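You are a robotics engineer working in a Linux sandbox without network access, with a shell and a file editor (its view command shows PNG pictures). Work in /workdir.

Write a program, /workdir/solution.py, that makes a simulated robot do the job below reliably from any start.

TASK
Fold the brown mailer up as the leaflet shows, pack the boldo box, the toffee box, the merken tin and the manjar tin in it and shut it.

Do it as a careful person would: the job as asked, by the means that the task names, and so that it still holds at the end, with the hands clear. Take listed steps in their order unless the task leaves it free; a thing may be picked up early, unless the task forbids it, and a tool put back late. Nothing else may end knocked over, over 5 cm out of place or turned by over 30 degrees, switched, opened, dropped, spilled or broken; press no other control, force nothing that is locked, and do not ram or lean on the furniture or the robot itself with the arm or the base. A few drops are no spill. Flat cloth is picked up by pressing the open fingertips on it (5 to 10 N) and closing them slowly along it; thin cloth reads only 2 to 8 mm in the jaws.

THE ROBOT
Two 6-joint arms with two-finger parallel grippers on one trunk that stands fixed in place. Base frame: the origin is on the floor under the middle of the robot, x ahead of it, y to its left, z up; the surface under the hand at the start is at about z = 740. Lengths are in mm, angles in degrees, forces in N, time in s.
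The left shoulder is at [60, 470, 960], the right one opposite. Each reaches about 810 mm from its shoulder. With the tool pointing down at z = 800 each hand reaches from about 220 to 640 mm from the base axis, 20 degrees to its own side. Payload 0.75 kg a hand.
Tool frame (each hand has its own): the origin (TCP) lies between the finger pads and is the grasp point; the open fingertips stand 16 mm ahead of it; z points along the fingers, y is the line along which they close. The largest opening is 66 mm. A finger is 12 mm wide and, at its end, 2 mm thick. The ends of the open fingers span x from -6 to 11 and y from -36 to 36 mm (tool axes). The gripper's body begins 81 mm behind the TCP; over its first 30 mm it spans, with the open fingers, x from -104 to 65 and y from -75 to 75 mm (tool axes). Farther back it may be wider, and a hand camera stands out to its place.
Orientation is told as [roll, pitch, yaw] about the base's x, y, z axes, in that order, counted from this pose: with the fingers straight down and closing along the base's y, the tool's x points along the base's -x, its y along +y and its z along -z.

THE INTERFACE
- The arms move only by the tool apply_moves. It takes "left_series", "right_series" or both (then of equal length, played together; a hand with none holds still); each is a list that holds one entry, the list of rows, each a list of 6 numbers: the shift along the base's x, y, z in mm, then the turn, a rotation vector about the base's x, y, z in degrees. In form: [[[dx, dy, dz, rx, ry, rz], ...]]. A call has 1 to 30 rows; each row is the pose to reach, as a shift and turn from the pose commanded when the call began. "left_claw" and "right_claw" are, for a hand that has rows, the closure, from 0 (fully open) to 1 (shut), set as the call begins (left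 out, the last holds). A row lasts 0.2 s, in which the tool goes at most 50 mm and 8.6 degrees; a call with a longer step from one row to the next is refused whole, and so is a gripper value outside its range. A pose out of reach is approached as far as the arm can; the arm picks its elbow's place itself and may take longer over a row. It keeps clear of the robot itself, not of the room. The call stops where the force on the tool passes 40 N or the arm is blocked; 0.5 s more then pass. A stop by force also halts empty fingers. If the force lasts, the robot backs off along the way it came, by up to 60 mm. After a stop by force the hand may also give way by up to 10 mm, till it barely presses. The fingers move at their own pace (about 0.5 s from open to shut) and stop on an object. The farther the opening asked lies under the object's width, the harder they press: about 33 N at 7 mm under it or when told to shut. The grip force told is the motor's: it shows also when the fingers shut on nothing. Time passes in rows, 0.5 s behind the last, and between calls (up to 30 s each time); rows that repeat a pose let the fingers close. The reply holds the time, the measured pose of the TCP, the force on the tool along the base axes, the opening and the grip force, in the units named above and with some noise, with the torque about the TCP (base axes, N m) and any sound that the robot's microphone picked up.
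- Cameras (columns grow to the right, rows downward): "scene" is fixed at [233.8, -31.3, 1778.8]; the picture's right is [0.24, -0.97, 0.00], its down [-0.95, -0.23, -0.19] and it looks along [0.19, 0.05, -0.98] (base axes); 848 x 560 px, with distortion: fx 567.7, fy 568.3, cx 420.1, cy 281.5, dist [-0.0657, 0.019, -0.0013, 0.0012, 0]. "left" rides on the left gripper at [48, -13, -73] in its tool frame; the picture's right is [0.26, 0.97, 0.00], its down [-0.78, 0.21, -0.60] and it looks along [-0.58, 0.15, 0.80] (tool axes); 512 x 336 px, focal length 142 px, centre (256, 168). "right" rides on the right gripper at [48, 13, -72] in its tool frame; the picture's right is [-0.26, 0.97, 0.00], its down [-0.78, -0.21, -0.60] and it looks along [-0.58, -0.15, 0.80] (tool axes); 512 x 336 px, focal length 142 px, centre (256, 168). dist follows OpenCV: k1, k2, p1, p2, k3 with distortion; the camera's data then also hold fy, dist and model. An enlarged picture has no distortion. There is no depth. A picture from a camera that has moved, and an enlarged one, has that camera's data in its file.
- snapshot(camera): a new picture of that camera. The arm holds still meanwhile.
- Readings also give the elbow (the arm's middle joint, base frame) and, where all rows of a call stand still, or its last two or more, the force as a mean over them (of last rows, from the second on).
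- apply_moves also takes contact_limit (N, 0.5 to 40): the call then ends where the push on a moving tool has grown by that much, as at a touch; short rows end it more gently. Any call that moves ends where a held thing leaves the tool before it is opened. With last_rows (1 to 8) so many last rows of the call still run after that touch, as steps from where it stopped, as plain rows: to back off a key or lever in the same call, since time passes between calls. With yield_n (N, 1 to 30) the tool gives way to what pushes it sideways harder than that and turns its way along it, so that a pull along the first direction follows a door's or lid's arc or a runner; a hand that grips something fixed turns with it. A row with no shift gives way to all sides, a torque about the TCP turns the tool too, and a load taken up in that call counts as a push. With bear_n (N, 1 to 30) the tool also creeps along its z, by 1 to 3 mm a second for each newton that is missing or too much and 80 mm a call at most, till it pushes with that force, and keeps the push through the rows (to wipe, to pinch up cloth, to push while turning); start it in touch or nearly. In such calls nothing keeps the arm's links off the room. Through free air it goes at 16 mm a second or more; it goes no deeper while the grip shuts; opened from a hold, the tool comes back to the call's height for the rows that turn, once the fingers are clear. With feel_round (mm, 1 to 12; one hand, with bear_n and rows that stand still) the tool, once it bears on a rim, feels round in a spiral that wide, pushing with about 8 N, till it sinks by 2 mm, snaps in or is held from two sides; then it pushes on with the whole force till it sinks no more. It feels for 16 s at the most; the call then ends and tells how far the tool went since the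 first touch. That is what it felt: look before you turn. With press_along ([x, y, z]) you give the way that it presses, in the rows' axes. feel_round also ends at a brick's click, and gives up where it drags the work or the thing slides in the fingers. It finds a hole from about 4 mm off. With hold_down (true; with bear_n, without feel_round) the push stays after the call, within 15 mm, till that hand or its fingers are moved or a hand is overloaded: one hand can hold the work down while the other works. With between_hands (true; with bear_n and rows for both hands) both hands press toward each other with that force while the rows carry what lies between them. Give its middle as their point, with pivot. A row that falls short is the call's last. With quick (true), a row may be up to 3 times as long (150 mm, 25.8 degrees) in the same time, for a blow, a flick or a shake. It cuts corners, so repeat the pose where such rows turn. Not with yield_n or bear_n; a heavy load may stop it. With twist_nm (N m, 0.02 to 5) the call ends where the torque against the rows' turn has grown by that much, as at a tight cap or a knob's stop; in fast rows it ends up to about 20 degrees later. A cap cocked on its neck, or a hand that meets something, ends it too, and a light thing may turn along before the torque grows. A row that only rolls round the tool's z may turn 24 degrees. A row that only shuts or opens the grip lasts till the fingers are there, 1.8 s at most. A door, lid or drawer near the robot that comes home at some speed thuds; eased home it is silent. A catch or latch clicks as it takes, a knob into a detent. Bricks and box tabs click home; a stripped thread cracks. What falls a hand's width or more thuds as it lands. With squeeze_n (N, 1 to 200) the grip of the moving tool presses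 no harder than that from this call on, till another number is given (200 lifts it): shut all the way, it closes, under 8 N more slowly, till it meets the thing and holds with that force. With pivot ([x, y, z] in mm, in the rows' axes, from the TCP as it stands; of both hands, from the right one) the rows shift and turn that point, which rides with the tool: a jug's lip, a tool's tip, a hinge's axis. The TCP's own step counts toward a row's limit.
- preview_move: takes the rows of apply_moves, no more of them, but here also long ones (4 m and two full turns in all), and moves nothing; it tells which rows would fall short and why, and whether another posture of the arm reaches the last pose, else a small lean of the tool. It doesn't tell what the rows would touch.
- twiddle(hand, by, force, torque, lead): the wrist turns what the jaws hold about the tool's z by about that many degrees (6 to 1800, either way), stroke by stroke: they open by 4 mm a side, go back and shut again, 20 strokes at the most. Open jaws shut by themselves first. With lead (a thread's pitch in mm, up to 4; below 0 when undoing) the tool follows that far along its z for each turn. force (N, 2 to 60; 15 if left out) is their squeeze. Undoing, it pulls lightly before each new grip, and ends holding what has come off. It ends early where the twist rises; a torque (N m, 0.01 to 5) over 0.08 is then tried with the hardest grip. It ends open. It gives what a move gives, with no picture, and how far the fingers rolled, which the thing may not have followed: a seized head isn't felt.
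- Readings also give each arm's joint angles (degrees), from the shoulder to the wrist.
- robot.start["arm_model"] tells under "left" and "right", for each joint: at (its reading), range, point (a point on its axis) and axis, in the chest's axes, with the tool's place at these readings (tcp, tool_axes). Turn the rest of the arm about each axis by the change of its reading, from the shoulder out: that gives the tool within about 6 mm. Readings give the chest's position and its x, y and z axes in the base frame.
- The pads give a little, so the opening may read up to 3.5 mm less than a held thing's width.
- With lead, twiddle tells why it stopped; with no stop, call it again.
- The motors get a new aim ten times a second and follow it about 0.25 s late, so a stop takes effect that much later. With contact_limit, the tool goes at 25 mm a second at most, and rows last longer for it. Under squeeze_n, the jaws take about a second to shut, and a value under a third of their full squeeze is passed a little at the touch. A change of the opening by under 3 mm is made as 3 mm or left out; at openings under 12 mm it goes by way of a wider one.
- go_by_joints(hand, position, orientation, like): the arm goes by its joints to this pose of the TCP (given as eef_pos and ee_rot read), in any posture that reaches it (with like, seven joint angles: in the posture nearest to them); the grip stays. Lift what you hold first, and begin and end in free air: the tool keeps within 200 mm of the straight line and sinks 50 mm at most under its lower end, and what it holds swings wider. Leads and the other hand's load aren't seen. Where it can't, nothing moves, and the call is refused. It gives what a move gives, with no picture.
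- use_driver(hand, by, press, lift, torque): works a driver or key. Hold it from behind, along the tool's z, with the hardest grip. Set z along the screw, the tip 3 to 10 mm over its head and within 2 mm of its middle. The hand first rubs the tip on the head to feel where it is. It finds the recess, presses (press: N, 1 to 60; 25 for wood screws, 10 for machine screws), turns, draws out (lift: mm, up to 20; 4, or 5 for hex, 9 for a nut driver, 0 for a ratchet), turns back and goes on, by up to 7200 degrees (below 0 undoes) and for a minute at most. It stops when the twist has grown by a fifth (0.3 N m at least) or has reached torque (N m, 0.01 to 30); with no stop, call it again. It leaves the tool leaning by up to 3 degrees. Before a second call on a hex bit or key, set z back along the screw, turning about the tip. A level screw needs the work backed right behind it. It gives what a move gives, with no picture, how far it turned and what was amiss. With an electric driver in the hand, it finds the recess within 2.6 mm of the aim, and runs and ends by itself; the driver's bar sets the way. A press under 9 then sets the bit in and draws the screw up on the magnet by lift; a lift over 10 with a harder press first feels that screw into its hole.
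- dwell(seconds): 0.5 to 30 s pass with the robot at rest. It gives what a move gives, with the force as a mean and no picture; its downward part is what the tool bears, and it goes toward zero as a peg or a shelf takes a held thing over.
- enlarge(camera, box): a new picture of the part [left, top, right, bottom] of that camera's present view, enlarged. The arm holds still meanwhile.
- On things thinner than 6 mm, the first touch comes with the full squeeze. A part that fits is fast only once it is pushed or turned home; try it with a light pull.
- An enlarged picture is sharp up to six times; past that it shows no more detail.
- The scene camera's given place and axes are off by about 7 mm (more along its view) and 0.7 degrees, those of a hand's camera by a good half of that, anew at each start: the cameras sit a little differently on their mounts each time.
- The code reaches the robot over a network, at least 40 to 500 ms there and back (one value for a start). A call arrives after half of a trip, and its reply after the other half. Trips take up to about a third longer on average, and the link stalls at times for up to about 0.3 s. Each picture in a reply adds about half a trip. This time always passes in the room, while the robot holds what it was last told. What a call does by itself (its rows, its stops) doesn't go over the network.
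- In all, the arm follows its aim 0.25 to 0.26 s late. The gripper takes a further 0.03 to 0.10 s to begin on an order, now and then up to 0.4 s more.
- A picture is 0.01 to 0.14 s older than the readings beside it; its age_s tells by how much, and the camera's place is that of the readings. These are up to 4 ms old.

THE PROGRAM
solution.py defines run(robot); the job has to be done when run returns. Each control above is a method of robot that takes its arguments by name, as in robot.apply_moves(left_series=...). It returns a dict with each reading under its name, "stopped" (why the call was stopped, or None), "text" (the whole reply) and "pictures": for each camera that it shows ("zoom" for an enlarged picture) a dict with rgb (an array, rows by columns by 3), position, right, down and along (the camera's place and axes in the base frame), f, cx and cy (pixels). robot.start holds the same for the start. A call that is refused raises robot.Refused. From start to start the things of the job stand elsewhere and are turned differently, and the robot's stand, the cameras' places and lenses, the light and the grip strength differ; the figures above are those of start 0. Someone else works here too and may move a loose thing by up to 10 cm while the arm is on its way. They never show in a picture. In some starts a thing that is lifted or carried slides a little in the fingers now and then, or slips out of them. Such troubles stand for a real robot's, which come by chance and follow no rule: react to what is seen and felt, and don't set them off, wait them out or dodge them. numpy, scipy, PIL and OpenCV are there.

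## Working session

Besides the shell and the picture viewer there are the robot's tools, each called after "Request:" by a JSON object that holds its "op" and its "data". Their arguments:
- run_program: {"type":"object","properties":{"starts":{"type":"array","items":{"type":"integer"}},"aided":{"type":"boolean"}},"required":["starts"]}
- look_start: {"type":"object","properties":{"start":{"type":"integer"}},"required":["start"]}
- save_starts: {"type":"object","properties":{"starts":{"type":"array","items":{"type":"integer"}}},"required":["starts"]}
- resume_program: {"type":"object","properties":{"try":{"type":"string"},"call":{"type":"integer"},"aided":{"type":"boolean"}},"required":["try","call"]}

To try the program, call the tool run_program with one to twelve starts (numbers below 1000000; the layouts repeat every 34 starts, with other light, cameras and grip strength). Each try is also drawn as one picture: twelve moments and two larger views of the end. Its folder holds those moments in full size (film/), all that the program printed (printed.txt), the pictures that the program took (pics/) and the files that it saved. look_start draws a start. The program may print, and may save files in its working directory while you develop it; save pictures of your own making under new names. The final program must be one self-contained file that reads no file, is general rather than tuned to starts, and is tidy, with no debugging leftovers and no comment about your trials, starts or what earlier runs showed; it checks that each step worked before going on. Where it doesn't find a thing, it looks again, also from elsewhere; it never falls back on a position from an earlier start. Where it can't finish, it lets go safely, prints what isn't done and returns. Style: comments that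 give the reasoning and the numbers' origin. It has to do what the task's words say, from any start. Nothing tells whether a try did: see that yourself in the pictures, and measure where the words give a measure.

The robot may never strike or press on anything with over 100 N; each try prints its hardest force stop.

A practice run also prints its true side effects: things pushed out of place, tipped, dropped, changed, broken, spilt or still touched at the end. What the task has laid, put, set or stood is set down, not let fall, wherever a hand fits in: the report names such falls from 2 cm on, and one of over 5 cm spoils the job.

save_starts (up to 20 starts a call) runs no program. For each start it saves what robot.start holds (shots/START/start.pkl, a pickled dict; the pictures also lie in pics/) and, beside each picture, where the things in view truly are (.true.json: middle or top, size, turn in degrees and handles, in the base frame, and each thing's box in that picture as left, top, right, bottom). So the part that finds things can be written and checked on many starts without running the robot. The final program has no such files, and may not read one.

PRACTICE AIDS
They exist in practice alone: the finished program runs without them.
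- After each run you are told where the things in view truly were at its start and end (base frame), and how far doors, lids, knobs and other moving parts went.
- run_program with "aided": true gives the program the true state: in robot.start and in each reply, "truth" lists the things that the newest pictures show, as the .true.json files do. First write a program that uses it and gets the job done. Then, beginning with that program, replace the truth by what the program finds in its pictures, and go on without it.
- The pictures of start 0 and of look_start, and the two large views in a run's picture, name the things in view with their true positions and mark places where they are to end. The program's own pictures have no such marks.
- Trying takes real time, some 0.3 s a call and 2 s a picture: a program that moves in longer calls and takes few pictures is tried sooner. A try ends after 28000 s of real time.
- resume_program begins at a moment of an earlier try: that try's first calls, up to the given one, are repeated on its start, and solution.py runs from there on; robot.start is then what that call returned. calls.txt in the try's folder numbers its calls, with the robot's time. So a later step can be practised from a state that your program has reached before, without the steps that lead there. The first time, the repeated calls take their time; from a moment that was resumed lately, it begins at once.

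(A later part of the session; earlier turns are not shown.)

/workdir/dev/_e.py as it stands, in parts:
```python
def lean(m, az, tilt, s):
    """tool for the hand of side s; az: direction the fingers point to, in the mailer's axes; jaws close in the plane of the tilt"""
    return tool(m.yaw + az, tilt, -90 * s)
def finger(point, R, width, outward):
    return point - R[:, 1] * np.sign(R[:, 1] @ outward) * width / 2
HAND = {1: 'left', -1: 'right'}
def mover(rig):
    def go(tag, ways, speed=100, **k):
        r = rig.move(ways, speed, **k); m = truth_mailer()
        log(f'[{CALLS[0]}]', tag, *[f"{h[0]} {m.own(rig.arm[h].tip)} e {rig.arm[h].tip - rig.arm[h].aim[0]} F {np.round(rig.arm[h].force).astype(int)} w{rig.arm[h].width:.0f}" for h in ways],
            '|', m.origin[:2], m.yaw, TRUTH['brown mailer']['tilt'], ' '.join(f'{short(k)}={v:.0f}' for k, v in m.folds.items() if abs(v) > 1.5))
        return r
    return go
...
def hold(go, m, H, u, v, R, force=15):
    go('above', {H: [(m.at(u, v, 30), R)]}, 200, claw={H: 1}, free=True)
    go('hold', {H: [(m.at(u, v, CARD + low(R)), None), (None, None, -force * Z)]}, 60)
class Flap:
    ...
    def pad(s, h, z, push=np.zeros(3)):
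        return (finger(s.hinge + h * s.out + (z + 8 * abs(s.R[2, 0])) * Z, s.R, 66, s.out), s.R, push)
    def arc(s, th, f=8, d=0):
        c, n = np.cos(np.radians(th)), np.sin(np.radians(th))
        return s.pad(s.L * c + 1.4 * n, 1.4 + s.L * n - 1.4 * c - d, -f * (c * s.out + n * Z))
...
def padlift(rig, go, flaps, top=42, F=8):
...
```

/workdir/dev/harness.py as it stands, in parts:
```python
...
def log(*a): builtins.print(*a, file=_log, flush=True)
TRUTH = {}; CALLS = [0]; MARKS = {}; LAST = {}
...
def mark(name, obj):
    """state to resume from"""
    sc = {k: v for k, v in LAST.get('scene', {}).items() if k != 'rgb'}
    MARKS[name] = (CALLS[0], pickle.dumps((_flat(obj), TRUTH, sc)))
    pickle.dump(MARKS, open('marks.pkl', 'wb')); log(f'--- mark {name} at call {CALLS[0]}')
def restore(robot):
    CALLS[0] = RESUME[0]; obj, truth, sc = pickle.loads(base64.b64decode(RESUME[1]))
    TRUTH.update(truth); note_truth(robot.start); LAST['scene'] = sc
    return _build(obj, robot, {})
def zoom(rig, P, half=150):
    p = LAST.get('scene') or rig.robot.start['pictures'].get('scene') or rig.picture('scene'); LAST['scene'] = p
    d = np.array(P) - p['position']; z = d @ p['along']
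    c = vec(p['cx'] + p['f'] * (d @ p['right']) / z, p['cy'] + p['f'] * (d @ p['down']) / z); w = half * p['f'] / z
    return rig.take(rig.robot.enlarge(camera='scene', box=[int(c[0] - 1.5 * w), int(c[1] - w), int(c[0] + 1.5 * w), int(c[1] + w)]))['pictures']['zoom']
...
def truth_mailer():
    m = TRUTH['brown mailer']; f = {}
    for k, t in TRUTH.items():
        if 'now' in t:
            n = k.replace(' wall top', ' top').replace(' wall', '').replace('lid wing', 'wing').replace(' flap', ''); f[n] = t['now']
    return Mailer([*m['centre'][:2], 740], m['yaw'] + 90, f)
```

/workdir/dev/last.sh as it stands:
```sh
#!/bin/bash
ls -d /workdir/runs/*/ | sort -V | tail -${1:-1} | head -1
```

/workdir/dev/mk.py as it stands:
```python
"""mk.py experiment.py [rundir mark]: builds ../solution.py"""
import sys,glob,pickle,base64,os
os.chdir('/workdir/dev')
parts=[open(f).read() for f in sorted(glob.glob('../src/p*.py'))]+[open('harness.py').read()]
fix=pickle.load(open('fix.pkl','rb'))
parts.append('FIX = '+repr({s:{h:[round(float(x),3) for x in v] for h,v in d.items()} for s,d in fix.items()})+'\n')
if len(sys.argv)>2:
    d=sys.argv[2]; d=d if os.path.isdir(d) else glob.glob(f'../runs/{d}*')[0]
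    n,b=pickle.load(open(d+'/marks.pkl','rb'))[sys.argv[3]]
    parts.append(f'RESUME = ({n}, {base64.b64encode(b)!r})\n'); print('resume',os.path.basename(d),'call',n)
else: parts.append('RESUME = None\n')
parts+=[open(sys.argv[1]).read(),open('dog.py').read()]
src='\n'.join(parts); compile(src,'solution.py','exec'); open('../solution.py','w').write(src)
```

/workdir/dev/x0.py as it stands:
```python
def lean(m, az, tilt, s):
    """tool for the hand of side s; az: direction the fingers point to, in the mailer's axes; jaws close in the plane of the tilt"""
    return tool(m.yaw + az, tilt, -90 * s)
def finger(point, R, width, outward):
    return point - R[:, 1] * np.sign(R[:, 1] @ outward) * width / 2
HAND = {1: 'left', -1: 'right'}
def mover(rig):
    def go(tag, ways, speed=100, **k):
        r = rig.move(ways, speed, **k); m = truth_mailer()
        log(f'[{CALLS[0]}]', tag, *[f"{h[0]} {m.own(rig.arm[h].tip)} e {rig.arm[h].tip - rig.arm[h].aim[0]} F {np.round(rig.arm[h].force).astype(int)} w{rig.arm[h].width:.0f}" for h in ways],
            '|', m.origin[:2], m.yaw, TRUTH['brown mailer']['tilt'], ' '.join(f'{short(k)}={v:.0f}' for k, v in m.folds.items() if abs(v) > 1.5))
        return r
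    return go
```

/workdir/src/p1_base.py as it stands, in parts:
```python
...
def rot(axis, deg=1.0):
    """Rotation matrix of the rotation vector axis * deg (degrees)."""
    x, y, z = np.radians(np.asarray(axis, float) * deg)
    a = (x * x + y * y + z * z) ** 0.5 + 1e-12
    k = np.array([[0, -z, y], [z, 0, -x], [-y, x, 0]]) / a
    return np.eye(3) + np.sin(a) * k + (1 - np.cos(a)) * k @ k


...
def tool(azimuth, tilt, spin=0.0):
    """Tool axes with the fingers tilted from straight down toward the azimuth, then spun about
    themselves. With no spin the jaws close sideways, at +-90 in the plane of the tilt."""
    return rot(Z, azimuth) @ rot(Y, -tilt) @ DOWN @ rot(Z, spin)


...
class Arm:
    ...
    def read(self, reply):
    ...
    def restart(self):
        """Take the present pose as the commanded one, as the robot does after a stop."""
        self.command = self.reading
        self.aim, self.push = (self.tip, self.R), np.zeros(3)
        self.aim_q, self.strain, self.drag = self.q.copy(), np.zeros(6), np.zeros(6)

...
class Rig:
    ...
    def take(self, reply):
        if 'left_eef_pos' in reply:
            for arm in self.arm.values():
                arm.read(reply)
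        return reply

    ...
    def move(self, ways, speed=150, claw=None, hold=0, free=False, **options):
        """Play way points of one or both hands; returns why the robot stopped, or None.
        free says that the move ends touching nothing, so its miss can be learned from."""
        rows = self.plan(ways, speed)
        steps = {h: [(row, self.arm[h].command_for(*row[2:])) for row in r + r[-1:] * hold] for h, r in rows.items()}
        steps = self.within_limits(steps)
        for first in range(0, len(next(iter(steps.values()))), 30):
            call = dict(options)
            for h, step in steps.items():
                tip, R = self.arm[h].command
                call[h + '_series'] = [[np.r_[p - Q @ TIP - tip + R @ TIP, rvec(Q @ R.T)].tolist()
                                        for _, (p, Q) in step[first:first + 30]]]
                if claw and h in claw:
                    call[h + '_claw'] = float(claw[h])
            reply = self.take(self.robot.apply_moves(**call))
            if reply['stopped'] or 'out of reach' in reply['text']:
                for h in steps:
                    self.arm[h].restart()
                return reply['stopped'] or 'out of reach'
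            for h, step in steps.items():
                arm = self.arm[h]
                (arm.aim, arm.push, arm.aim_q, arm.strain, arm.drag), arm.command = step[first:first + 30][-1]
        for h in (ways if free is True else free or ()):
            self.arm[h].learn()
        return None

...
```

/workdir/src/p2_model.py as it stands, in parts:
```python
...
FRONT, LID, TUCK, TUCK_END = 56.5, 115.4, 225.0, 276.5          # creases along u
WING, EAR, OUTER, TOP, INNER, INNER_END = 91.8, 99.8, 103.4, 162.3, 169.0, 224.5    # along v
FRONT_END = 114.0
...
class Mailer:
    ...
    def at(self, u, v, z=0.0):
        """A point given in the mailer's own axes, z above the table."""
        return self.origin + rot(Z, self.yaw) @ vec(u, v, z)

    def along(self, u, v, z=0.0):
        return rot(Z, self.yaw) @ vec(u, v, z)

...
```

Request:
{"op": "run_program", "data": {"starts": [23], "aided": true}}

```text
start 23: the program ran to its end; ended at 26 s after 12 calls; force stops 0; side effects: parcel is still touched; picture: runs/028_start23/film.png
truly, at the start (base frame, mm): brown mailer middle [358.0, -11.0, 741.0], turned -96.0 degrees; boldo box middle [606.0, 305.0, 755.0], turned 84.0 degrees; brown mailer inside top [362.0, -12.0, 743.0], turned -96.0 degrees; toffee box middle [384.0, 352.0, 751.0], turned 166.0 degrees; merken tin middle [440.0, -312.0, 755.0], turned -35.0 degrees; manjar tin middle [524.0, -247.0, 755.0], turned -176.0 degrees; brown mailer left inner wall middle [379.0, 186.0, 741.0], turned to 0.0 degrees (shut 90.0, open 0.0); brown mailer right outer wall middle [343.0, -143.0, 741.0], turned to -0.0 degrees (shut 90.0, open 0.0); brown mailer left wall top middle [376.0, 154.0, 741.0], turned to 0.0 degrees (shut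 90.0, open 0.0); brown mailer right wall top middle [340.0, -176.0, 741.0], turned to 0.0 degrees (shut 90.0, open 0.0); brown mailer right front ear middle [260.0, -126.0, 741.0], turned to -0.0 degrees (shut 90.0, open 0.0); brown mailer left outer wall middle [372.0, 121.0, 741.0], turned to -0.0 degrees (shut 90.0, open 0.0); brown mailer right inner wall middle [336.0, -208.0, 741.0], turned to 0.0 degrees (shut 90.0, open 0.0); brown mailer right back ear middle [428.0, -145.0, 741.0], turned to 0.0 degrees (shut 90.0, open 0.0); brown mailer left front ear middle [287.0, 122.0, 741.0], turned to -0.0 degrees (shut 90.0, open 0.0); brown mailer left back ear middle [455.0, 104.0, 741.0], turned to 0.0 degrees (shut 90.0, open 0.0)
truly, at the end (base frame, mm): brown mailer middle [362.0, -11.0, 741.0], turned -95.0 degrees; boldo box middle [606.0, 305.0, 755.0], turned 84.0 degrees; brown mailer inside top [366.0, -11.0, 743.0], turned -95.0 degrees; toffee box middle [384.0, 352.0, 751.0], turned 166.0 degrees; merken tin middle [440.0, -312.0, 755.0], turned -35.0 degrees; manjar tin middle [524.0, -247.0, 755.0], turned -176.0 degrees; brown mailer front wall middle [276.0, -4.0, 741.0], turned to 0.0 degrees (shut 90.0, open 0.0); brown mailer back wall middle [448.0, -18.0, 742.0], turned to 0.1 degrees (shut 90.0, open 0.0); brown mailer right front ear middle [267.0, -129.0, 742.0], turned to 0.2 degrees (shut 90.0, open 0.0); brown mailer left outer wall middle [372.0, 122.0, 742.0], turned to 0.7 degrees (shut 90.0, open 0.0); brown mailer left back ear middle [456.0, 107.0, 742.0], turned to 0.0 degrees (shut 90.0, open 0.0); brown mailer right outer wall middle [351.0, -143.0, 742.0], turned to 0.1 degrees (shut 90.0, open 0.0); brown mailer left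 front ear middle [287.0, 120.0, 742.0], turned to 0.0 degrees (shut 90.0, open 0.0); brown mailer left wall top middle [375.0, 154.0, 742.0], turned to -0.0 degrees (shut 90.0, open 0.0); brown mailer right wall top middle [349.0, -176.0, 742.0], turned to -0.0 degrees (shut 90.0, open 0.0); brown mailer lid middle [532.0, -24.0, 742.0], turned to -0.1 degrees (shut 90.0, open 0.0)
truly, parts that move: brown mailer left inner wall turns from 90 (shut) to 0 (open) degrees: 0 at the start, 0 to 0 on the way, -0 at the end; brown mailer right outer wall turns from 90 (shut) to 0 (open) degrees: -0 at the start, -0 to 0.1 on the way, 0.1 at the end; brown mailer left wall top turns from 90 (shut) to 0 (open) degrees: 0 at the start, 0 to 0 on the way, -0 at the end; brown mailer right wall top turns from 90 (shut) to 0 (open) degrees: 0 at the start, 0 to 0 on the way, -0 at the end; brown mailer right front ear turns from 90 (shut) to 0 (open) degrees: -0 at the start, -0 to 0.2 on the way, 0.2 at the end; brown mailer left outer wall turns from 90 (shut) to 0 (open) degrees: -0 at the start, -0 to 0.7 on the way, 0.7 at the end; brown mailer right inner wall turns from 90 (shut) to 0 (open) degrees: 0 at the start, 0 to 0 on the way, -0 at the end; brown mailer right back ear turns from 90 (shut) to 0 (open) degrees: 0 at the start, 0 to 0.2 on the way, 0.2 at the end
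```

```bash
cd /workdir; cat $(dev/last.sh)/log.txt
```

```text
--- mark park at call 2
[3] over l [ 14.9  10.4 100.8] e [-0.   0.4  0.8] F [-9  8  3] w66 | [358. -11.] -6.0 0 
[4] above l [13.9  9.9 30.2] e [-1.1  0.   0.2] F [-8  8  6] w0 | [358. -11.] -6.0 0 
[5] hold l [14.8 11.3  3.1] e [-0.1  1.3 -1.1] F [ 0 -1 19] w0 | [358. -11.] -6.0 0 
[[ 0.1  1.   0.1]
 [ 1.  -0.1 -0. ]
 [-0.   0.1 -1. ]]
[6] over r [-83.2 -45.5  99.6] e [ 0.3 -0.6 -2.1] F [ -6 -12   1] w66 | [358. -11.] -6.0 0 
[7] above r [-83.4 -44.3  39. ] e [ 0.7  0.6 -2.7] F [0 2 4] w66 | [358. -11.] -6.0 0 
[8] pre r [-82.5 -45.1  12.8] e [ 1.5 -0.2  1.1] F [0 2 5] w66 | [358. -11.] -6.0 0 
[9] touch r [-85.6 -47.    2. ] e [-1.8 -1.9  0.3] F [ 0  0 14] w66 | [358. -11.] -6.0 0 
   at (r 4.6 z 0.3 a 0)
[10] push r [-82.2 -46.9   2.4] e [-0.4 -1.8  0.6] F [-12  -7   2] w66 | [359. -11.] -6.0 0 
   at (r 0.2 z 0.5 a 0)
[11] lift r [-49.6 -52.9  45.8] e [ 7.9 -9.2 -6.4] F [-3 -6 -2] w66 | [362. -11.] -5.0 0 
   at (r -9.9 z 44.0 a 64)
[12] off r [-96.8 -45.    5.8] e [-4.1 -0.8 -0.9] F [1 1 4] w66 | [362. -11.] -5.0 0 
--- mark front at call 12
```

```bash
cd /workdir/dev; cat > e10.py <<'E'
LIMIT = 700
@guarded
def run(robot):
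    rig = restore(robot); go = mover(rig); m = truth_mailer()
    s = -1; W, H = HAND[s], HAND[-s]; arm = rig.arm[W]
    R = lean(m, 90 * s, 45, -s)
    go('over', {H: [(m.at(15, 0, 100), R)]}, 200)
    hold(go, m, H, 15, 0, R, 20)
    k = Flap(m.at(-FRONT, 45 * s), m.along(-1, 0), FRONT_END - FRONT, tool(m.yaw, 6, -90 * s))
    go('over', {W: [k.pad(60, 100)]}, 200)
    def where(): log('   at', k.where(arm), TRUTH['front wall']['now'])
    go('above', {W: [k.pad(k.L + 3, 40)]}, 200, claw={W: 0}, free=[W])
    go('pre', {W: [k.pad(k.L + 3, 10)]}, free=[W])
    go('touch', {W: [k.pad(k.L + 3, 0), k.pad(k.L + 3, 0, -5 * Z)]}, 40); where()
    F = 18
    go('push', {W: [k.pad(k.L, 0, -6 * Z - 5 * k.out), k.pad(k.L, 0, -6 * Z - F * k.out)], H: [(None, None, -20 * Z + 9 * k.out)]}, 40); where()
    mark('edge', rig)
    for t in (0, 3, 6, 9, 12, 16, 20, 25, 30, 40, 50): go(f'lift{t}', {W: [k.arc(t, F)]}, 40); where()
E
cat x0.py x1.py e10.py > _e.py; python3 mk.py _e.py 028 park
```

```text
resume 028_start23 call 2
```

Request:
{"op": "resume_program", "data": {"try": "028_start23", "call": 2, "aided": true}}

```text
start 23: the program ran to its end; ended at 31 s after 19 calls; force stops 0; side effects: parcel is still touched; picture: runs/029_start23/film.png
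truly, at the start (base frame, mm): brown mailer middle [358.0, -11.0, 741.0], turned -96.0 degrees; boldo box middle [606.0, 305.0, 755.0], turned 84.0 degrees; brown mailer inside top [362.0, -12.0, 743.0], turned -96.0 degrees; toffee box middle [384.0, 352.0, 751.0], turned 166.0 degrees; merken tin middle [440.0, -312.0, 755.0], turned -35.0 degrees; manjar tin middle [524.0, -247.0, 755.0], turned -176.0 degrees; brown mailer left inner wall middle [379.0, 186.0, 741.0], turned to 0.0 degrees (shut 90.0, open 0.0); brown mailer right outer wall middle [343.0, -143.0, 741.0], turned to -0.0 degrees (shut 90.0, open 0.0); brown mailer left wall top middle [376.0, 154.0, 741.0], turned to 0.0 degrees (shut 90.0, open 0.0); brown mailer right wall top middle [340.0, -176.0, 741.0], turned to 0.0 degrees (shut 90.0, open 0.0); brown mailer right front ear middle [260.0, -126.0, 741.0], turned to -0.0 degrees (shut 90.0, open 0.0); brown mailer left outer wall middle [372.0, 121.0, 741.0], turned to -0.0 degrees (shut 90.0, open 0.0); brown mailer right inner wall middle [336.0, -208.0, 741.0], turned to 0.0 degrees (shut 90.0, open 0.0); brown mailer right back ear middle [428.0, -145.0, 741.0], turned to 0.0 degrees (shut 90.0, open 0.0); brown mailer left front ear middle [287.0, 122.0, 741.0], turned to -0.0 degrees (shut 90.0, open 0.0); brown mailer left back ear middle [455.0, 104.0, 741.0], turned to 0.0 degrees (shut 90.0, open 0.0)
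truly, at the end (base frame, mm): brown mailer middle [362.0, -11.0, 741.0], turned -95.0 degrees; boldo box middle [606.0, 305.0, 755.0], turned 84.0 degrees; brown mailer inside top [366.0, -11.0, 743.0], turned -95.0 degrees; toffee box middle [384.0, 352.0, 751.0], turned 166.0 degrees; merken tin middle [440.0, -312.0, 755.0], turned -35.0 degrees; manjar tin middle [524.0, -247.0, 755.0], turned -176.0 degrees; brown mailer front wall middle [276.0, -4.0, 742.0], turned to 0.0 degrees (shut 90.0, open 0.0); brown mailer back wall middle [448.0, -18.0, 742.0], turned to 0.1 degrees (shut 90.0, open 0.0); brown mailer right front ear middle [267.0, -128.0, 742.0], turned to 0.3 degrees (shut 90.0, open 0.0); brown mailer left outer wall middle [373.0, 122.0, 742.0], turned to 0.7 degrees (shut 90.0, open 0.0); brown mailer right outer wall middle [351.0, -143.0, 742.0], turned to 0.3 degrees (shut 90.0, open 0.0); brown mailer left back ear middle [456.0, 107.0, 742.0], turned to 0.0 degrees (shut 90.0, open 0.0); brown mailer left front ear middle [288.0, 120.0, 742.0], turned to 0.0 degrees (shut 90.0, open 0.0); brown mailer left wall top middle [375.0, 154.0, 742.0], turned to -0.1 degrees (shut 90.0, open 0.0); brown mailer right wall top middle [348.0, -176.0, 742.0], turned to -0.1 degrees (shut 90.0, open 0.0); brown mailer right back ear middle [436.0, -142.0, 742.0], turned to 0.3 degrees (shut 90.0, open 0.0)
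truly, parts that move: brown mailer left inner wall turns from 90 (shut) to 0 (open) degrees: 0 at the start, 0 to 0 on the way, 0 at the end; brown mailer right outer wall turns from 90 (shut) to 0 (open) degrees: -0 at the start, -0 to 0.3 on the way, 0.3 at the end; brown mailer left wall top turns from 90 (shut) to 0 (open) degrees: 0 at the start, -0.1 to 0 on the way, -0.1 at the end; brown mailer right wall top turns from 90 (shut) to 0 (open) degrees: 0 at the start, -0.1 to 0 on the way, -0.1 at the end; brown mailer right front ear turns from 90 (shut) to 0 (open) degrees: -0 at the start, -0 to 0.3 on the way, 0.3 at the end; brown mailer left outer wall turns from 90 (shut) to 0 (open) degrees: -0 at the start, -0 to 0.7 on the way, 0.7 at the end; brown mailer right inner wall turns from 90 (shut) to 0 (open) degrees: 0 at the start, 0 to 0 on the way, 0 at the end; brown mailer right back ear turns from 90 (shut) to 0 (open) degrees: 0 at the start, 0 to 0.3 on the way, 0.3 at the end
```

```bash
cd /workdir; cat $(dev/last.sh)/log.txt
```

```text
[3] over l [ 15.5   1.2 100.4] e [0.6 1.2 0.4] F [-8  8  3] w66 | [358. -11.] -6.0 0 
[4] above l [14.6  0.6 30.5] e [-0.4  0.6  0.5] F [-7  8  6] w0 | [358. -11.] -6.0 0 
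[5] hold l [14.6  2.   3.1] e [-0.2  1.  -1.1] F [ 2  0 20] w0 | [358. -12.] -6.0 0 
[6] over r [-83.1 -43.9 101. ] e [ 0.7  0.1 -2.5] F [ -5 -11   0] w66 | [358. -12.] -6.0 0 
[7] above r [-83.5 -43.   40.9] e [ 0.8  0.9 -2.5] F [0 2 4] w66 | [358. -12.] -6.0 0 
[8] pre r [-82.3 -45.2  13.9] e [ 1.8 -1.4  0.5] F [0 1 5] w66 | [358. -12.] -6.0 0 
[9] touch r [-85.1 -43.8   3.8] e [-0.8  0.3  0.3] F [ 2  4 10] w66 | [358. -12.] -6.0 0 
   at (r 3.8 z 0.4 a 0) 0.0
[10] push r [-82.9 -43.4   4.2] e [-0.6  1.7  0.7] F [-12  10  -4] w66 l [13.6  1.4  3.4] e [-0.2  1.5 -0.8] F [ 8 -2 18] w0 | [359. -11.] -6.0 0 
   at (r 0.7 z 0.5 a 1) 0.1
--- mark edge at call 10
[11] lift0 r [-84.  -42.9   6. ] e [2.  0.8 2.6] F [-1 -3 -1] w66 | [362. -11.] -5.0 0 
   at (r -1.9 z 2.2 a 2) 0.0
[12] lift3 r [-85.3 -43.9   5.9] e [ 0.6 -0.  -0.6] F [ 1  1 -4] w66 | [362. -11.] -5.0 0 
   at (r -0.6 z 2.2 a 2) 0.0
[13] lift6 r [-86.6 -45.5   5.9] e [-0.9 -1.5 -3.6] F [ 3  7 -6] w66 | [362. -11.] -5.0 0 
   at (r 0.6 z 2.5 a 2) 0.0
[14] lift9 r [-87.3 -46.7   5.8] e [-2.1 -2.6 -6.7] F [ 3  4 -7] w66 | [362. -11.] -5.0 0 
   at (r 1.4 z 2.4 a 2) 0.0
[15] lift12 r [-87.2 -46.8   8.3] e [-2.5 -2.6 -7.1] F [ 3  8 -6] w66 | [362. -11.] -5.0 0 
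   at (r 1.4 z 5.0 a 5) 0.0
[16] lift16 r [-86.8 -45.4  11.9] e [-2.8 -1.2 -7.4] F [ 3  8 -9] w66 | [362. -11.] -5.0 0 
   at (r 1.3 z 8.5 a 8) 0.0
[17] lift20 r [-87.  -45.6  14.3] e [-4.2 -1.3 -8.9] F [ 4  8 -8] w66 | [362. -11.] -5.0 0 
   at (r 1.8 z 10.9 a 11) 0.0
[18] lift25 r [-88.3 -47.5  17.9] e [ -7.5  -2.9 -10. ] F [ 0  1 -7] w66 | [362. -11.] -5.0 0 
   at (r 3.8 z 14.7 a 14) 0.0
[19] lift30 r [-88.6 -47.8  20.1] e [-10.   -2.9 -12.3] F [ 1  2 -9] w66 | [362. -11.] -5.0 0 
   at (r 4.7 z 17.0 a 16) 0.0
[20] lift40 r [-89.2 -48.   24.5] e [-16.   -2.5 -16.2] F [ 0  1 -8] w66 | [362. -11.] -5.0 0 
   at (r 6.5 z 21.6 a 20) 0.0
[21] lift50 r [-88.7 -47.2  29.9] e [-22.4  -1.  -18.1] F [ 1  1 -8] w66 | [362. -11.] -5.0 0 
   at (r 8.0 z 27.2 a 24) 0.0
```

```bash
cd /workdir; tail -3 runs/029_start23/calls.txt | cut -c1-600; cat > dev/e11.py <<'E'
LIMIT = 300
@guarded
def run(robot):
    rig = restore(robot); go = mover(rig); m = truth_mailer()
    s = -1; W, H = HAND[s], HAND[-s]; arm = rig.arm[W]
    k = Flap(m.at(-FRONT, 45 * s), m.along(-1, 0), FRONT_END - FRONT, tool(m.yaw, 6, -90 * s))
    zoom(rig, m.at(-30, 0, 60), 130)
    log(robot.preview_move(right_series=[[[0,0,10,0,0,0],[10,0,20,0,0,0],[20,0,30,0,0,0],[30,0,40,0,0,0]]])['text'])
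    go('x', {W: [k.arc(30, 18)]}); log('\n'.join(l for l in LAST['r']['text'].split('\n') if not l.startswith('truth'))[:1500]); log(list(LAST['r']))
    log(arm.command[0], arm.reading[0])
E
cd dev; cat x0.py x1.py e11.py > _e.py; python3 mk.py _e.py 029 edge
```

```text
19 28.2 s apply_moves
20 29.5 s apply_moves
21 30.8 s apply_moves
resume 029_start23 call 10
```

Request:
{"op": "resume_program", "data": {"try": "029_start23", "call": 10, "aided": true}}

```text
start 23: the program ran to its end; ended at 21 s after 4 calls; force stops 0; side effects: parcel is still touched; picture: runs/030_start23/film.png
truly, at the start (base frame, mm): brown mailer middle [358.0, -11.0, 741.0], turned -96.0 degrees; boldo box middle [606.0, 305.0, 755.0], turned 84.0 degrees; brown mailer inside top [362.0, -12.0, 743.0], turned -96.0 degrees; toffee box middle [384.0, 352.0, 751.0], turned 166.0 degrees; merken tin middle [440.0, -312.0, 755.0], turned -35.0 degrees; manjar tin middle [524.0, -247.0, 755.0], turned -176.0 degrees; brown mailer left inner wall middle [379.0, 186.0, 741.0], turned to 0.0 degrees (shut 90.0, open 0.0); brown mailer right outer wall middle [343.0, -143.0, 741.0], turned to -0.0 degrees (shut 90.0, open 0.0); brown mailer left wall top middle [376.0, 154.0, 741.0], turned to 0.0 degrees (shut 90.0, open 0.0); brown mailer right wall top middle [340.0, -176.0, 741.0], turned to 0.0 degrees (shut 90.0, open 0.0); brown mailer right front ear middle [260.0, -126.0, 741.0], turned to -0.0 degrees (shut 90.0, open 0.0); brown mailer left outer wall middle [372.0, 121.0, 741.0], turned to -0.0 degrees (shut 90.0, open 0.0); brown mailer right inner wall middle [336.0, -208.0, 741.0], turned to 0.0 degrees (shut 90.0, open 0.0); brown mailer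 right back ear middle [428.0, -145.0, 741.0], turned to 0.0 degrees (shut 90.0, open 0.0); brown mailer left front ear middle [287.0, 122.0, 741.0], turned to -0.0 degrees (shut 90.0, open 0.0); brown mailer left back ear middle [455.0, 104.0, 741.0], turned to 0.0 degrees (shut 90.0, open 0.0)
truly, at the end (base frame, mm): brown mailer middle [362.0, -11.0, 741.0], turned -95.0 degrees; boldo box middle [606.0, 305.0, 755.0], turned 84.0 degrees; brown mailer inside top [366.0, -11.0, 743.0], turned -95.0 degrees; toffee box middle [384.0, 352.0, 751.0], turned 166.0 degrees; merken tin middle [440.0, -312.0, 755.0], turned -35.0 degrees; manjar tin middle [524.0, -247.0, 755.0], turned -176.0 degrees; brown mailer front wall middle [276.0, -4.0, 742.0], turned to 0.0 degrees (shut 90.0, open 0.0); brown mailer back wall middle [448.0, -18.0, 742.0], turned to 0.1 degrees (shut 90.0, open 0.0); brown mailer right front ear middle [267.0, -128.0, 742.0], turned to 0.3 degrees (shut 90.0, open 0.0); brown mailer left outer wall middle [373.0, 122.0, 742.0], turned to 0.7 degrees (shut 90.0, open 0.0); brown mailer right outer wall middle [351.0, -143.0, 742.0], turned to 0.3 degrees (shut 90.0, open 0.0); brown mailer left back ear middle [456.0, 107.0, 742.0], turned to 0.0 degrees (shut 90.0, open 0.0); brown mailer right wall top middle [348.0, -176.0, 742.0], turned to -0.1 degrees (shut 90.0, open 0.0); brown mailer left front ear middle [288.0, 120.0, 742.0], turned to 0.0 degrees (shut 90.0, open 0.0); brown mailer left wall top middle [375.0, 154.0, 742.0], turned to -0.1 degrees (shut 90.0, open 0.0); brown mailer right back ear middle [436.0, -142.0, 742.0], turned to 0.3 degrees (shut 90.0, open 0.0)
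truly, parts that move: brown mailer left inner wall turns from 90 (shut) to 0 (open) degrees: 0 at the start, 0 to 0 on the way, 0 at the end; brown mailer right outer wall turns from 90 (shut) to 0 (open) degrees: -0 at the start, -0 to 0.3 on the way, 0.3 at the end; brown mailer left wall top turns from 90 (shut) to 0 (open) degrees: 0 at the start, -0.1 to 0 on the way, -0.1 at the end; brown mailer right wall top turns from 90 (shut) to 0 (open) degrees: 0 at the start, -0.1 to 0 on the way, -0.1 at the end; brown mailer right front ear turns from 90 (shut) to 0 (open) degrees: -0 at the start, -0 to 0.3 on the way, 0.3 at the end; brown mailer left outer wall turns from 90 (shut) to 0 (open) degrees: -0 at the start, -0 to 1.1 on the way, 0.7 at the end; brown mailer right inner wall turns from 90 (shut) to 0 (open) degrees: 0 at the start, 0 to 0 on the way, 0 at the end; brown mailer right back ear turns from 90 (shut) to 0 (open) degrees: 0 at the start, 0 to 0.3 on the way, 0.3 at the end
```

```bash
cd /workdir; cat $(dev/last.sh)/log.txt; ls $(dev/last.sh)/pics
```

```text
   ![13] every row is in reach
every row is in reach
[14] x r [-87.  -48.5  19.1] e [ -9.5  -3.7 -13.3] F [ 0  0 -8] w66 | [362. -11.] -5.0 0 
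t: 21.1
left_eef_pos: [378.1, 0.2, 758.7]
left_ee_rot: [-45.8, -3.6, -9.3]
left_contact_force: [-1.4, 1.4, 0.9]
left_wrist_torque: [0.04, -0.05, -0.06]
left_gripper_width: 0.0
left_grip_force: 17.8
left_joint angles: [44.6, 47.8, 0.0, 89.3, 75.5, 35.3, -28.4]
left_elbow: [247.0, 285.8, 1117.2]
right_eef_pos: [279.7, -66.7, 774.4]
right_ee_rot: [5.5, -6.1, -93.7]
right_contact_force: [0.0, 0.1, -8.0]
right_wrist_torque: [0.25, -0.15, 0.08]
right_gripper_width: 65.9
right_grip_force: 0.1
right_joint angles: [64.6, 38.8, 0.0, 89.1, -8.9, 56.1, 163.2]
right_elbow: [161.0, -257.9, 1156.0]
right joints allow a turn about the tool's z of: [10.0, -330.0]
chest position: [-0.0, -0.0, 960.1]
chest axes: [[1.0, 0.0, 0.0], [0.0, 1.0, 0.0], [0.0, 0.0, 1.0]]
['stopped', 'text', 't', 'left_eef_pos', 'left_ee_rot', 'left_contact_force', 'left_wrist_torque', 'left_gripper_width', 'left_grip_force', 'left_joint angles', 'left_elbow', 'right_eef_pos', 'right_ee_rot', 'right_contact_force', 'right_wrist_torque', 'right_gripper_width', 'right_grip_force', 'right_joint angles', 'right_elbow', "right joints allow a turn about the tool's z of", 'chest position', 'chest axes', 'truth', 'pictures']
[330.3 -75.9 778.8] [281.3 -66.  758.3]
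015_scene.json
015_scene.png
016_zoom.json
016_zoom.png
```

View /workdir/runs/030_start23/pics/016_zoom.png

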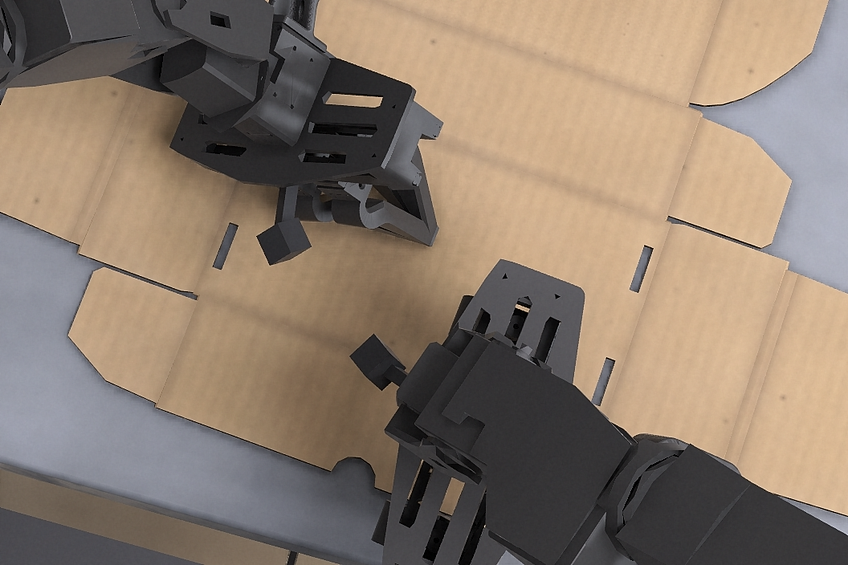

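```bash
cd /workdir/dev
cat > e10.py <<'E'
LIMIT = 700
@guarded
def run(robot):
    rig = restore(robot); go = mover(rig); m = truth_mailer()
    s = -1; W, H = HAND[s], HAND[-s]; arm = rig.arm[W]
    R = lean(m, 90 * s, 45, -s)
    go('over', {H: [(m.at(40, 5, 100), R)]}, 200)
    hold(go, m, H, 40, 5, R, 20)
    k = Flap(m.at(-FRONT, 35 * s), m.along(-1, 0), FRONT_END - FRONT, rot(m.along(-s, 0), 18) @ tool(m.yaw, 5, -90 * s))
    go('over', {W: [k.pad(60, 100)]}, 200)
    def where(): log('   at', k.where(arm), TRUTH['front wall']['now'], rig.arm[H].force, arm.q)
    go('above', {W: [k.pad(k.L + 3, 40)]}, 200, claw={W: 0}, free=[W])
    go('pre', {W: [k.pad(k.L + 3, 10)]}, free=[W])
    go('touch', {W: [k.pad(k.L + 3, 0), k.pad(k.L + 3, 0, -5 * Z)]}, 40); where()
    F = 14
    go('push', {W: [k.pad(k.L, 0, -6 * Z - 5 * k.out), k.pad(k.L, 0, -6 * Z - F * k.out)], H: [(None, None, -20 * Z + 3 * k.out)]}, 40); where()
    mark('edge', rig)
    for t in (0, 4, 8, 12, 16, 20, 25, 30, 40, 50): go(f'lift{t}', {W: [k.arc(t, F)]}, 40); where()
    mark('lift', rig)
E
cat x0.py x1.py e10.py > _e.py; python3 mk.py _e.py 028 park
```

```text
resume 028_start23 call 2
```

Request:
{"op": "resume_program", "data": {"try": "028_start23", "call": 2, "aided": true}}

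```text
start 23: the program ran to its end; ended at 30 s after 18 calls; force stops 1, the hardest at 40 N; side effects: parcel is still touched; picture: runs/031_start23/film.png
truly, at the start (base frame, mm): brown mailer middle [358.0, -11.0, 741.0], turned -96.0 degrees; boldo box middle [606.0, 305.0, 755.0], turned 84.0 degrees; brown mailer inside top [362.0, -12.0, 743.0], turned -96.0 degrees; toffee box middle [384.0, 352.0, 751.0], turned 166.0 degrees; merken tin middle [440.0, -312.0, 755.0], turned -35.0 degrees; manjar tin middle [524.0, -247.0, 755.0], turned -176.0 degrees; brown mailer left inner wall middle [379.0, 186.0, 741.0], turned to 0.0 degrees (shut 90.0, open 0.0); brown mailer right outer wall middle [343.0, -143.0, 741.0], turned to -0.0 degrees (shut 90.0, open 0.0); brown mailer left wall top middle [376.0, 154.0, 741.0], turned to 0.0 degrees (shut 90.0, open 0.0); brown mailer right wall top middle [340.0, -176.0, 741.0], turned to 0.0 degrees (shut 90.0, open 0.0); brown mailer right front ear middle [260.0, -126.0, 741.0], turned to -0.0 degrees (shut 90.0, open 0.0); brown mailer left outer wall middle [372.0, 121.0, 741.0], turned to -0.0 degrees (shut 90.0, open 0.0); brown mailer right inner wall middle [336.0, -208.0, 741.0], turned to 0.0 degrees (shut 90.0, open 0.0); brown mailer right back ear middle [428.0, -145.0, 741.0], turned to 0.0 degrees (shut 90.0, open 0.0); brown mailer left front ear middle [287.0, 122.0, 741.0], turned to -0.0 degrees (shut 90.0, open 0.0); brown mailer left back ear middle [455.0, 104.0, 741.0], turned to 0.0 degrees (shut 90.0, open 0.0)
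truly, at the end (base frame, mm): brown mailer middle [372.0, -13.0, 741.0], turned -90.0 degrees; boldo box middle [606.0, 305.0, 755.0], turned 84.0 degrees; brown mailer inside top [376.0, -13.0, 743.0], turned -90.0 degrees; toffee box middle [384.0, 352.0, 751.0], turned 166.0 degrees; merken tin middle [440.0, -312.0, 755.0], turned -35.0 degrees; manjar tin middle [524.0, -247.0, 755.0], turned -176.0 degrees; brown mailer back wall middle [458.0, -14.0, 742.0], turned to 0.0 degrees (shut 90.0, open 0.0); brown mailer front wall middle [286.0, -13.0, 742.0], turned to 0.0 degrees (shut 90.0, open 0.0); brown mailer right front ear middle [286.0, -138.0, 742.0], turned to 0.3 degrees (shut 90.0, open 0.0); brown mailer left back ear middle [457.0, 111.0, 742.0], turned to 0.0 degrees (shut 90.0, open 0.0); brown mailer left outer wall middle [372.0, 120.0, 742.0], turned to 0.0 degrees (shut 90.0, open 0.0); brown mailer right outer wall middle [371.0, -146.0, 742.0], turned to 0.0 degrees (shut 90.0, open 0.0); brown mailer lid middle [542.0, -15.0, 742.0], turned to -0.0 degrees (shut 90.0, open 0.0); brown mailer right wall top middle [370.0, -179.0, 742.0], turned to -0.0 degrees (shut 90.0, open 0.0); brown mailer left wall top middle [373.0, 152.0, 742.0], turned to -0.0 degrees (shut 90.0, open 0.0); brown mailer right back ear middle [455.0, -139.0, 742.0], turned to 0.3 degrees (shut 90.0, open 0.0)
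truly, parts that move: brown mailer left inner wall turns from 90 (shut) to 0 (open) degrees: 0 at the start, 0 to 0 on the way, 0 at the end; brown mailer right outer wall turns from 90 (shut) to 0 (open) degrees: -0 at the start, -0 to 0.3 on the way, 0 at the end; brown mailer left wall top turns from 90 (shut) to 0 (open) degrees: 0 at the start, 0 to 0 on the way, -0 at the end; brown mailer right wall top turns from 90 (shut) to 0 (open) degrees: 0 at the start, -0.1 to 0 on the way, -0 at the end; brown mailer right front ear turns from 90 (shut) to 0 (open) degrees: -0 at the start, -0 to 0.3 on the way, 0.3 at the end; brown mailer left outer wall turns from 90 (shut) to 0 (open) degrees: -0 at the start, -0 to 0.6 on the way, 0 at the end; brown mailer right inner wall turns from 90 (shut) to 0 (open) degrees: 0 at the start, 0 to 0 on the way, -0 at the end; brown mailer right back ear turns from 90 (shut) to 0 (open) degrees: 0 at the start, 0 to 0.3 on the way, 0.3 at the end
```

```bash
cd /workdir; cat $(dev/last.sh)/log.txt
```

```text
[3] over l [ 40.    6.5 100.1] e [0.2 1.5 0.1] F [-9  9  2] w66 | [358. -11.] -6.0 0 
[4] above l [39.2  5.6 30.5] e [-0.8  0.7  0.5] F [-8  8  6] w0 | [358. -11.] -6.0 0 
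[5] hold l [41.5  6.2  3.1] e [ 1.6  1.1 -1.1] F [ 2  0 21] w0 | [358. -11.] -6.0 0 
[6] over r [-83.1 -34.2 102. ] e [ 0.7  1.6 -3.2] F [-4 -9  2] w66 | [358. -11.] -6.0 0 
[7] above r [-83.6 -34.5  41.5] e [ 0.6  1.3 -3.7] F [0 2 4] w66 | [358. -11.] -6.0 0 
[8] pre r [-84.2 -36.3  16.9] e [-0.1 -0.4  1.7] F [1 3 5] w66 | [358. -11.] -6.0 0 
[9] touch r [-84.4 -37.7   5. ] e [-0.5 -1.8 -0.2] F [-2 -4  7] w66 | [358. -11.] -6.0 0 
   at (r 3.3 z -0.2 a -0) -0.0 [ 0.2 -0.3 20.7] [ 61.9  34.4 104.7   3.8  26.8 153.3]
[10] push r [-82.7 -36.7   5.2] e [-0.6 -0.7  0. ] F [-12   2  -6] w66 l [40.9  6.8  3.2] e [ 2.1  1.7 -1. ] F [ 0  1 20] w0 | [359. -11.] -6.0 0 
   at (r 0.5 z -0.2 a -0) 0.0 [ 0.   1.1 19.6] [ 61.7  34.6 104.2   3.4  27.  152.7]
--- mark edge at call 10
   ![11] stops so far: 1, the hardest at 40 N / stopped in row 2 (left hand): the force on the tool passed its limit at 40 N (the readings are from after the stop); the commanded pose is now the measured one
[11] lift0 r [-81.6 -34.8   6.2] e [0. 0. 0.] F [0 1 1] w66 | [363. -12.] -4.0 0 
   at (r -5.9 z 0.6 a 1) 0.1 [ 2.3 -1.1  0.7] [ 60.9  34.5 104.3   3.6  26.7 151.7]
   ![12] stops so far: 1, the hardest at 40 N
[12] lift4 r [-62.3 -37.3  11.9] e [ 36.1 -12.1   2.7] F [ 0  0 -8] w66 | [372. -13.] 0.0 0 
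   at (r -36.8 z 6.3 a 17) 0.0 [-1.7  2.4  1. ] [ 56.9  34.3 103.9   6.2  25.8 149.3]
   ![13] stops so far: 1, the hardest at 40 N
[13] lift8 r [-61.2 -36.1  16.2] e [ 36.9 -10.9   3. ] F [ 3  7 -8] w66 | [372. -13.] 0.0 0 
   at (r -36.3 z 10.5 a 29) 0.0 [-1.4  1.2  1.6] [ 56.9  33.8 103.8   6.1  26.1 149.4]
   ![14] stops so far: 1, the hardest at 40 N
[14] lift12 r [-61.8 -36.5  19. ] e [ 35.7 -11.2   1.8] F [ 4  4 -9] w66 | [372. -13.] 0.0 0 
   at (r -34.4 z 13.4 a 34) 0.0 [-2.2  1.4  1.2] [ 56.9  33.3 103.9   6.2  26.5 149.3]
   ![15] stops so far: 1, the hardest at 40 N
[15] lift16 r [-62.5 -38.1  21.2] e [ 34.1 -12.7   0.1] F [ 0  2 -9] w66 | [372. -13.] 0.0 0 
   at (r -32.8 z 15.6 a 38) 0.0 [-1.8  2.2  1.6] [ 56.9  32.9 103.8   5.4  27.4 150. ]
   ![16] stops so far: 1, the hardest at 40 N
[16] lift20 r [-62.9 -38.3  24. ] e [ 32.6 -12.7  -0.9] F [ 0  1 -8] w66 | [372. -13.] 0.0 0 
   at (r -30.7 z 18.4 a 42) 0.0 [-0.3  2.   1. ] [ 57.   32.5 103.8   5.3  27.9 149.9]
   ![17] stops so far: 1, the hardest at 40 N
[17] lift25 r [-63.2 -37.9  27.4] e [ 30.5 -12.2  -2.2] F [ 1  2 -8] w66 | [372. -13.] 0.0 0 
   at (r -28.1 z 21.9 a 46) 0.0 [-0.5  1.6  1.3] [ 56.9  32.1 103.6   5.6  28.7 149.3]
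   ![18] stops so far: 1, the hardest at 40 N
[18] lift30 r [-63.1 -37.7  31.7] e [ 28.3 -11.8  -2.4] F [ 1  3 -8] w66 | [372. -13.] 0.0 0 
   at (r -25.0 z 26.2 a 51) 0.0 [-1.2  1.3  0.8] [ 56.9  31.6 103.5   5.8  29.2 149.1]
   ![19] stops so far: 1, the hardest at 40 N
[19] lift40 r [-62.  -38.5  36.1] e [ 23.9 -12.   -6.4] F [-1  1 -8] w66 | [372. -13.] 0.0 0 
   at (r -22.0 z 30.8 a 57) 0.0 [-0.7  1.6  1.8] [ 56.6  31.2 102.9   5.8  30.9 148.6]
   ![20] stops so far: 1, the hardest at 40 N
[20] lift50 r [-60.8 -37.8  41.6] e [ 18.3 -10.6  -8.2] F [ 0  0 -8] w66 | [372. -13.] 0.0 0 
   at (r -17.9 z 36.3 a 63) 0.0 [-1.   1.4  1.1] [ 56.5  30.8 102.2   5.6  32.3 148.7]
--- mark lift at call 20
```

```bash
cd /workdir/dev; python3 - <<'E'
p='/workdir/src/p1_base.py'; s=open(p).read()
s=s.replace("""                for h in steps:
                    self.arm[h].restart()
                return reply""","""                for arm in self.arm.values():
                    arm.restart()
                return reply""")
open(p,'w').write(s)
E
cat > e10.py <<'E'
LIMIT = 700
@guarded
def run(robot):
    rig = restore(robot); go = mover(rig); m = truth_mailer()
    s = -1; W, H = HAND[s], HAND[-s]; arm = rig.arm[W]; out = m.along(0, s)
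    R = lean(m, 90 * s, 45, -s)
    go('over', {H: [(m.at(15, 35 * s, 100), R)]}, 200)
    hold(go, m, H, 15, 35 * s, R, 16)
    k = Flap(m.at(-80, EAR * s), out, 51.2, lean(m, -90 * s, 5, s))
    go('over', {W: [k.pad(60, 100)]}, 200)
    padlift(rig, go, {W: k}, top=32, F=9)
    mark('ear', rig)
    m = truth_mailer(); R = lean(m, -90 * s, 58, s)
    def pad(th, v, r=42, d=3.5):
        c, n = np.cos(np.radians(th)), np.sin(np.radians(th)); d = d * c - (8 + 1.4) * n
        return (finger(m.at(-FRONT - r * c - 9.4 * n * n, s * v, max(3.5, 1.4 + r * n - 1.4 * c)), R, 66, out), R)
    go('pre', {W: [(finger(m.at(-98, 160 * s, 25), R, 66, out), R)]}, free=[W])
    go('pre', {W: [pad(0, 158)]}, 50, free=[W])
    go('in', {W: [pad(0, 125)]}, 50); go('in', {W: [pad(0, 108)]}, 50)
    mark('under', rig)
    for th, v in ((10, 104), (20, 100), (30, 96), (45, 92), (60, 90), (75, 90), (90, 90)):
        if go(f'w{th}', {W: [pad(th, v)]}, 50, hold=2): break
        log('      H', rig.arm[H].force, rig.arm[H].tip - rig.arm[H].aim[0])
    mark('w90', rig)
E
cat x0.py x1.py e10.py > _e.py; python3 mk.py _e.py 028 park
```

```text
resume 028_start23 call 2
```

Request:
{"op": "resume_program", "data": {"try": "028_start23", "call": 2, "aided": true}}

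```text
start 23: the program ran to its end; ended at 30 s after 15 calls; force stops 3, the hardest at 47 N; side effects: parcel is still touched; picture: runs/032_start23/film.png
truly, at the start (base frame, mm): brown mailer middle [358.0, -11.0, 741.0], turned -96.0 degrees; boldo box middle [606.0, 305.0, 755.0], turned 84.0 degrees; brown mailer inside top [362.0, -12.0, 743.0], turned -96.0 degrees; toffee box middle [384.0, 352.0, 751.0], turned 166.0 degrees; merken tin middle [440.0, -312.0, 755.0], turned -35.0 degrees; manjar tin middle [524.0, -247.0, 755.0], turned -176.0 degrees; brown mailer left inner wall middle [379.0, 186.0, 741.0], turned to 0.0 degrees (shut 90.0, open 0.0); brown mailer right outer wall middle [343.0, -143.0, 741.0], turned to -0.0 degrees (shut 90.0, open 0.0); brown mailer left wall top middle [376.0, 154.0, 741.0], turned to 0.0 degrees (shut 90.0, open 0.0); brown mailer right wall top middle [340.0, -176.0, 741.0], turned to 0.0 degrees (shut 90.0, open 0.0); brown mailer right front ear middle [260.0, -126.0, 741.0], turned to -0.0 degrees (shut 90.0, open 0.0); brown mailer left outer wall middle [372.0, 121.0, 741.0], turned to -0.0 degrees (shut 90.0, open 0.0); brown mailer right inner wall middle [336.0, -208.0, 741.0], turned to 0.0 degrees (shut 90.0, open 0.0); brown mailer right back ear middle [428.0, -145.0, 741.0], turned to 0.0 degrees (shut 90.0, open 0.0); brown mailer left front ear middle [287.0, 122.0, 741.0], turned to -0.0 degrees (shut 90.0, open 0.0); brown mailer left back ear middle [455.0, 104.0, 741.0], turned to 0.0 degrees (shut 90.0, open 0.0)
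truly, at the end (base frame, mm): brown mailer middle [359.0, -11.0, 741.0], turned -97.0 degrees; boldo box middle [606.0, 305.0, 755.0], turned 84.0 degrees; brown mailer inside top [363.0, -11.0, 743.0], turned -97.0 degrees; toffee box middle [384.0, 352.0, 751.0], turned 166.0 degrees; merken tin middle [440.0, -312.0, 755.0], turned -35.0 degrees; manjar tin middle [524.0, -247.0, 755.0], turned -176.0 degrees; brown mailer right front ear middle [260.0, -124.0, 748.0], turned to 15.0 degrees (shut 90.0, open 0.0); brown mailer back wall middle [444.0, -21.0, 742.0], turned to 0.0 degrees (shut 90.0, open 0.0); brown mailer right outer wall middle [343.0, -143.0, 742.0], turned to 0.1 degrees (shut 90.0, open 0.0); brown mailer right wall top middle [339.0, -176.0, 742.0], turned to -0.0 degrees (shut 90.0, open 0.0); brown mailer front wall middle [274.0, -1.0, 742.0], turned to 0.0 degrees (shut 90.0, open 0.0); brown mailer right inner wall middle [335.0, -208.0, 742.0], turned to -0.0 degrees (shut 90.0, open 0.0); brown mailer right back ear middle [428.0, -145.0, 742.0], turned to 0.0 degrees (shut 90.0, open 0.0); brown mailer lid middle [528.0, -31.0, 742.0], turned to -0.0 degrees (shut 90.0, open 0.0); brown mailer left outer wall middle [374.0, 121.0, 742.0], turned to 0.1 degrees (shut 90.0, open 0.0); brown mailer left back ear middle [458.0, 103.0, 742.0], turned to 0.0 degrees (shut 90.0, open 0.0)
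truly, parts that move: brown mailer left inner wall turns from 90 (shut) to 0 (open) degrees: 0 at the start, 0 to 0 on the way, 0 at the end; brown mailer right outer wall turns from 90 (shut) to 0 (open) degrees: -0 at the start, -0 to 0.1 on the way, 0.1 at the end; brown mailer left wall top turns from 90 (shut) to 0 (open) degrees: 0 at the start, 0 to 0 on the way, 0 at the end; brown mailer right wall top turns from 90 (shut) to 0 (open) degrees: 0 at the start, 0 to 0 on the way, -0 at the end; brown mailer right front ear turns from 90 (shut) to 0 (open) degrees: -0 at the start, -0 to 35.2 on the way, 15 at the end; brown mailer left outer wall turns from 90 (shut) to 0 (open) degrees: -0 at the start, -0 to 0.1 on the way, 0.1 at the end; brown mailer right inner wall turns from 90 (shut) to 0 (open) degrees: 0 at the start, 0 to 0 on the way, -0 at the end; brown mailer right back ear turns from 90 (shut) to 0 (open) degrees: 0 at the start, 0 to 0 on the way, 0 at the end
```

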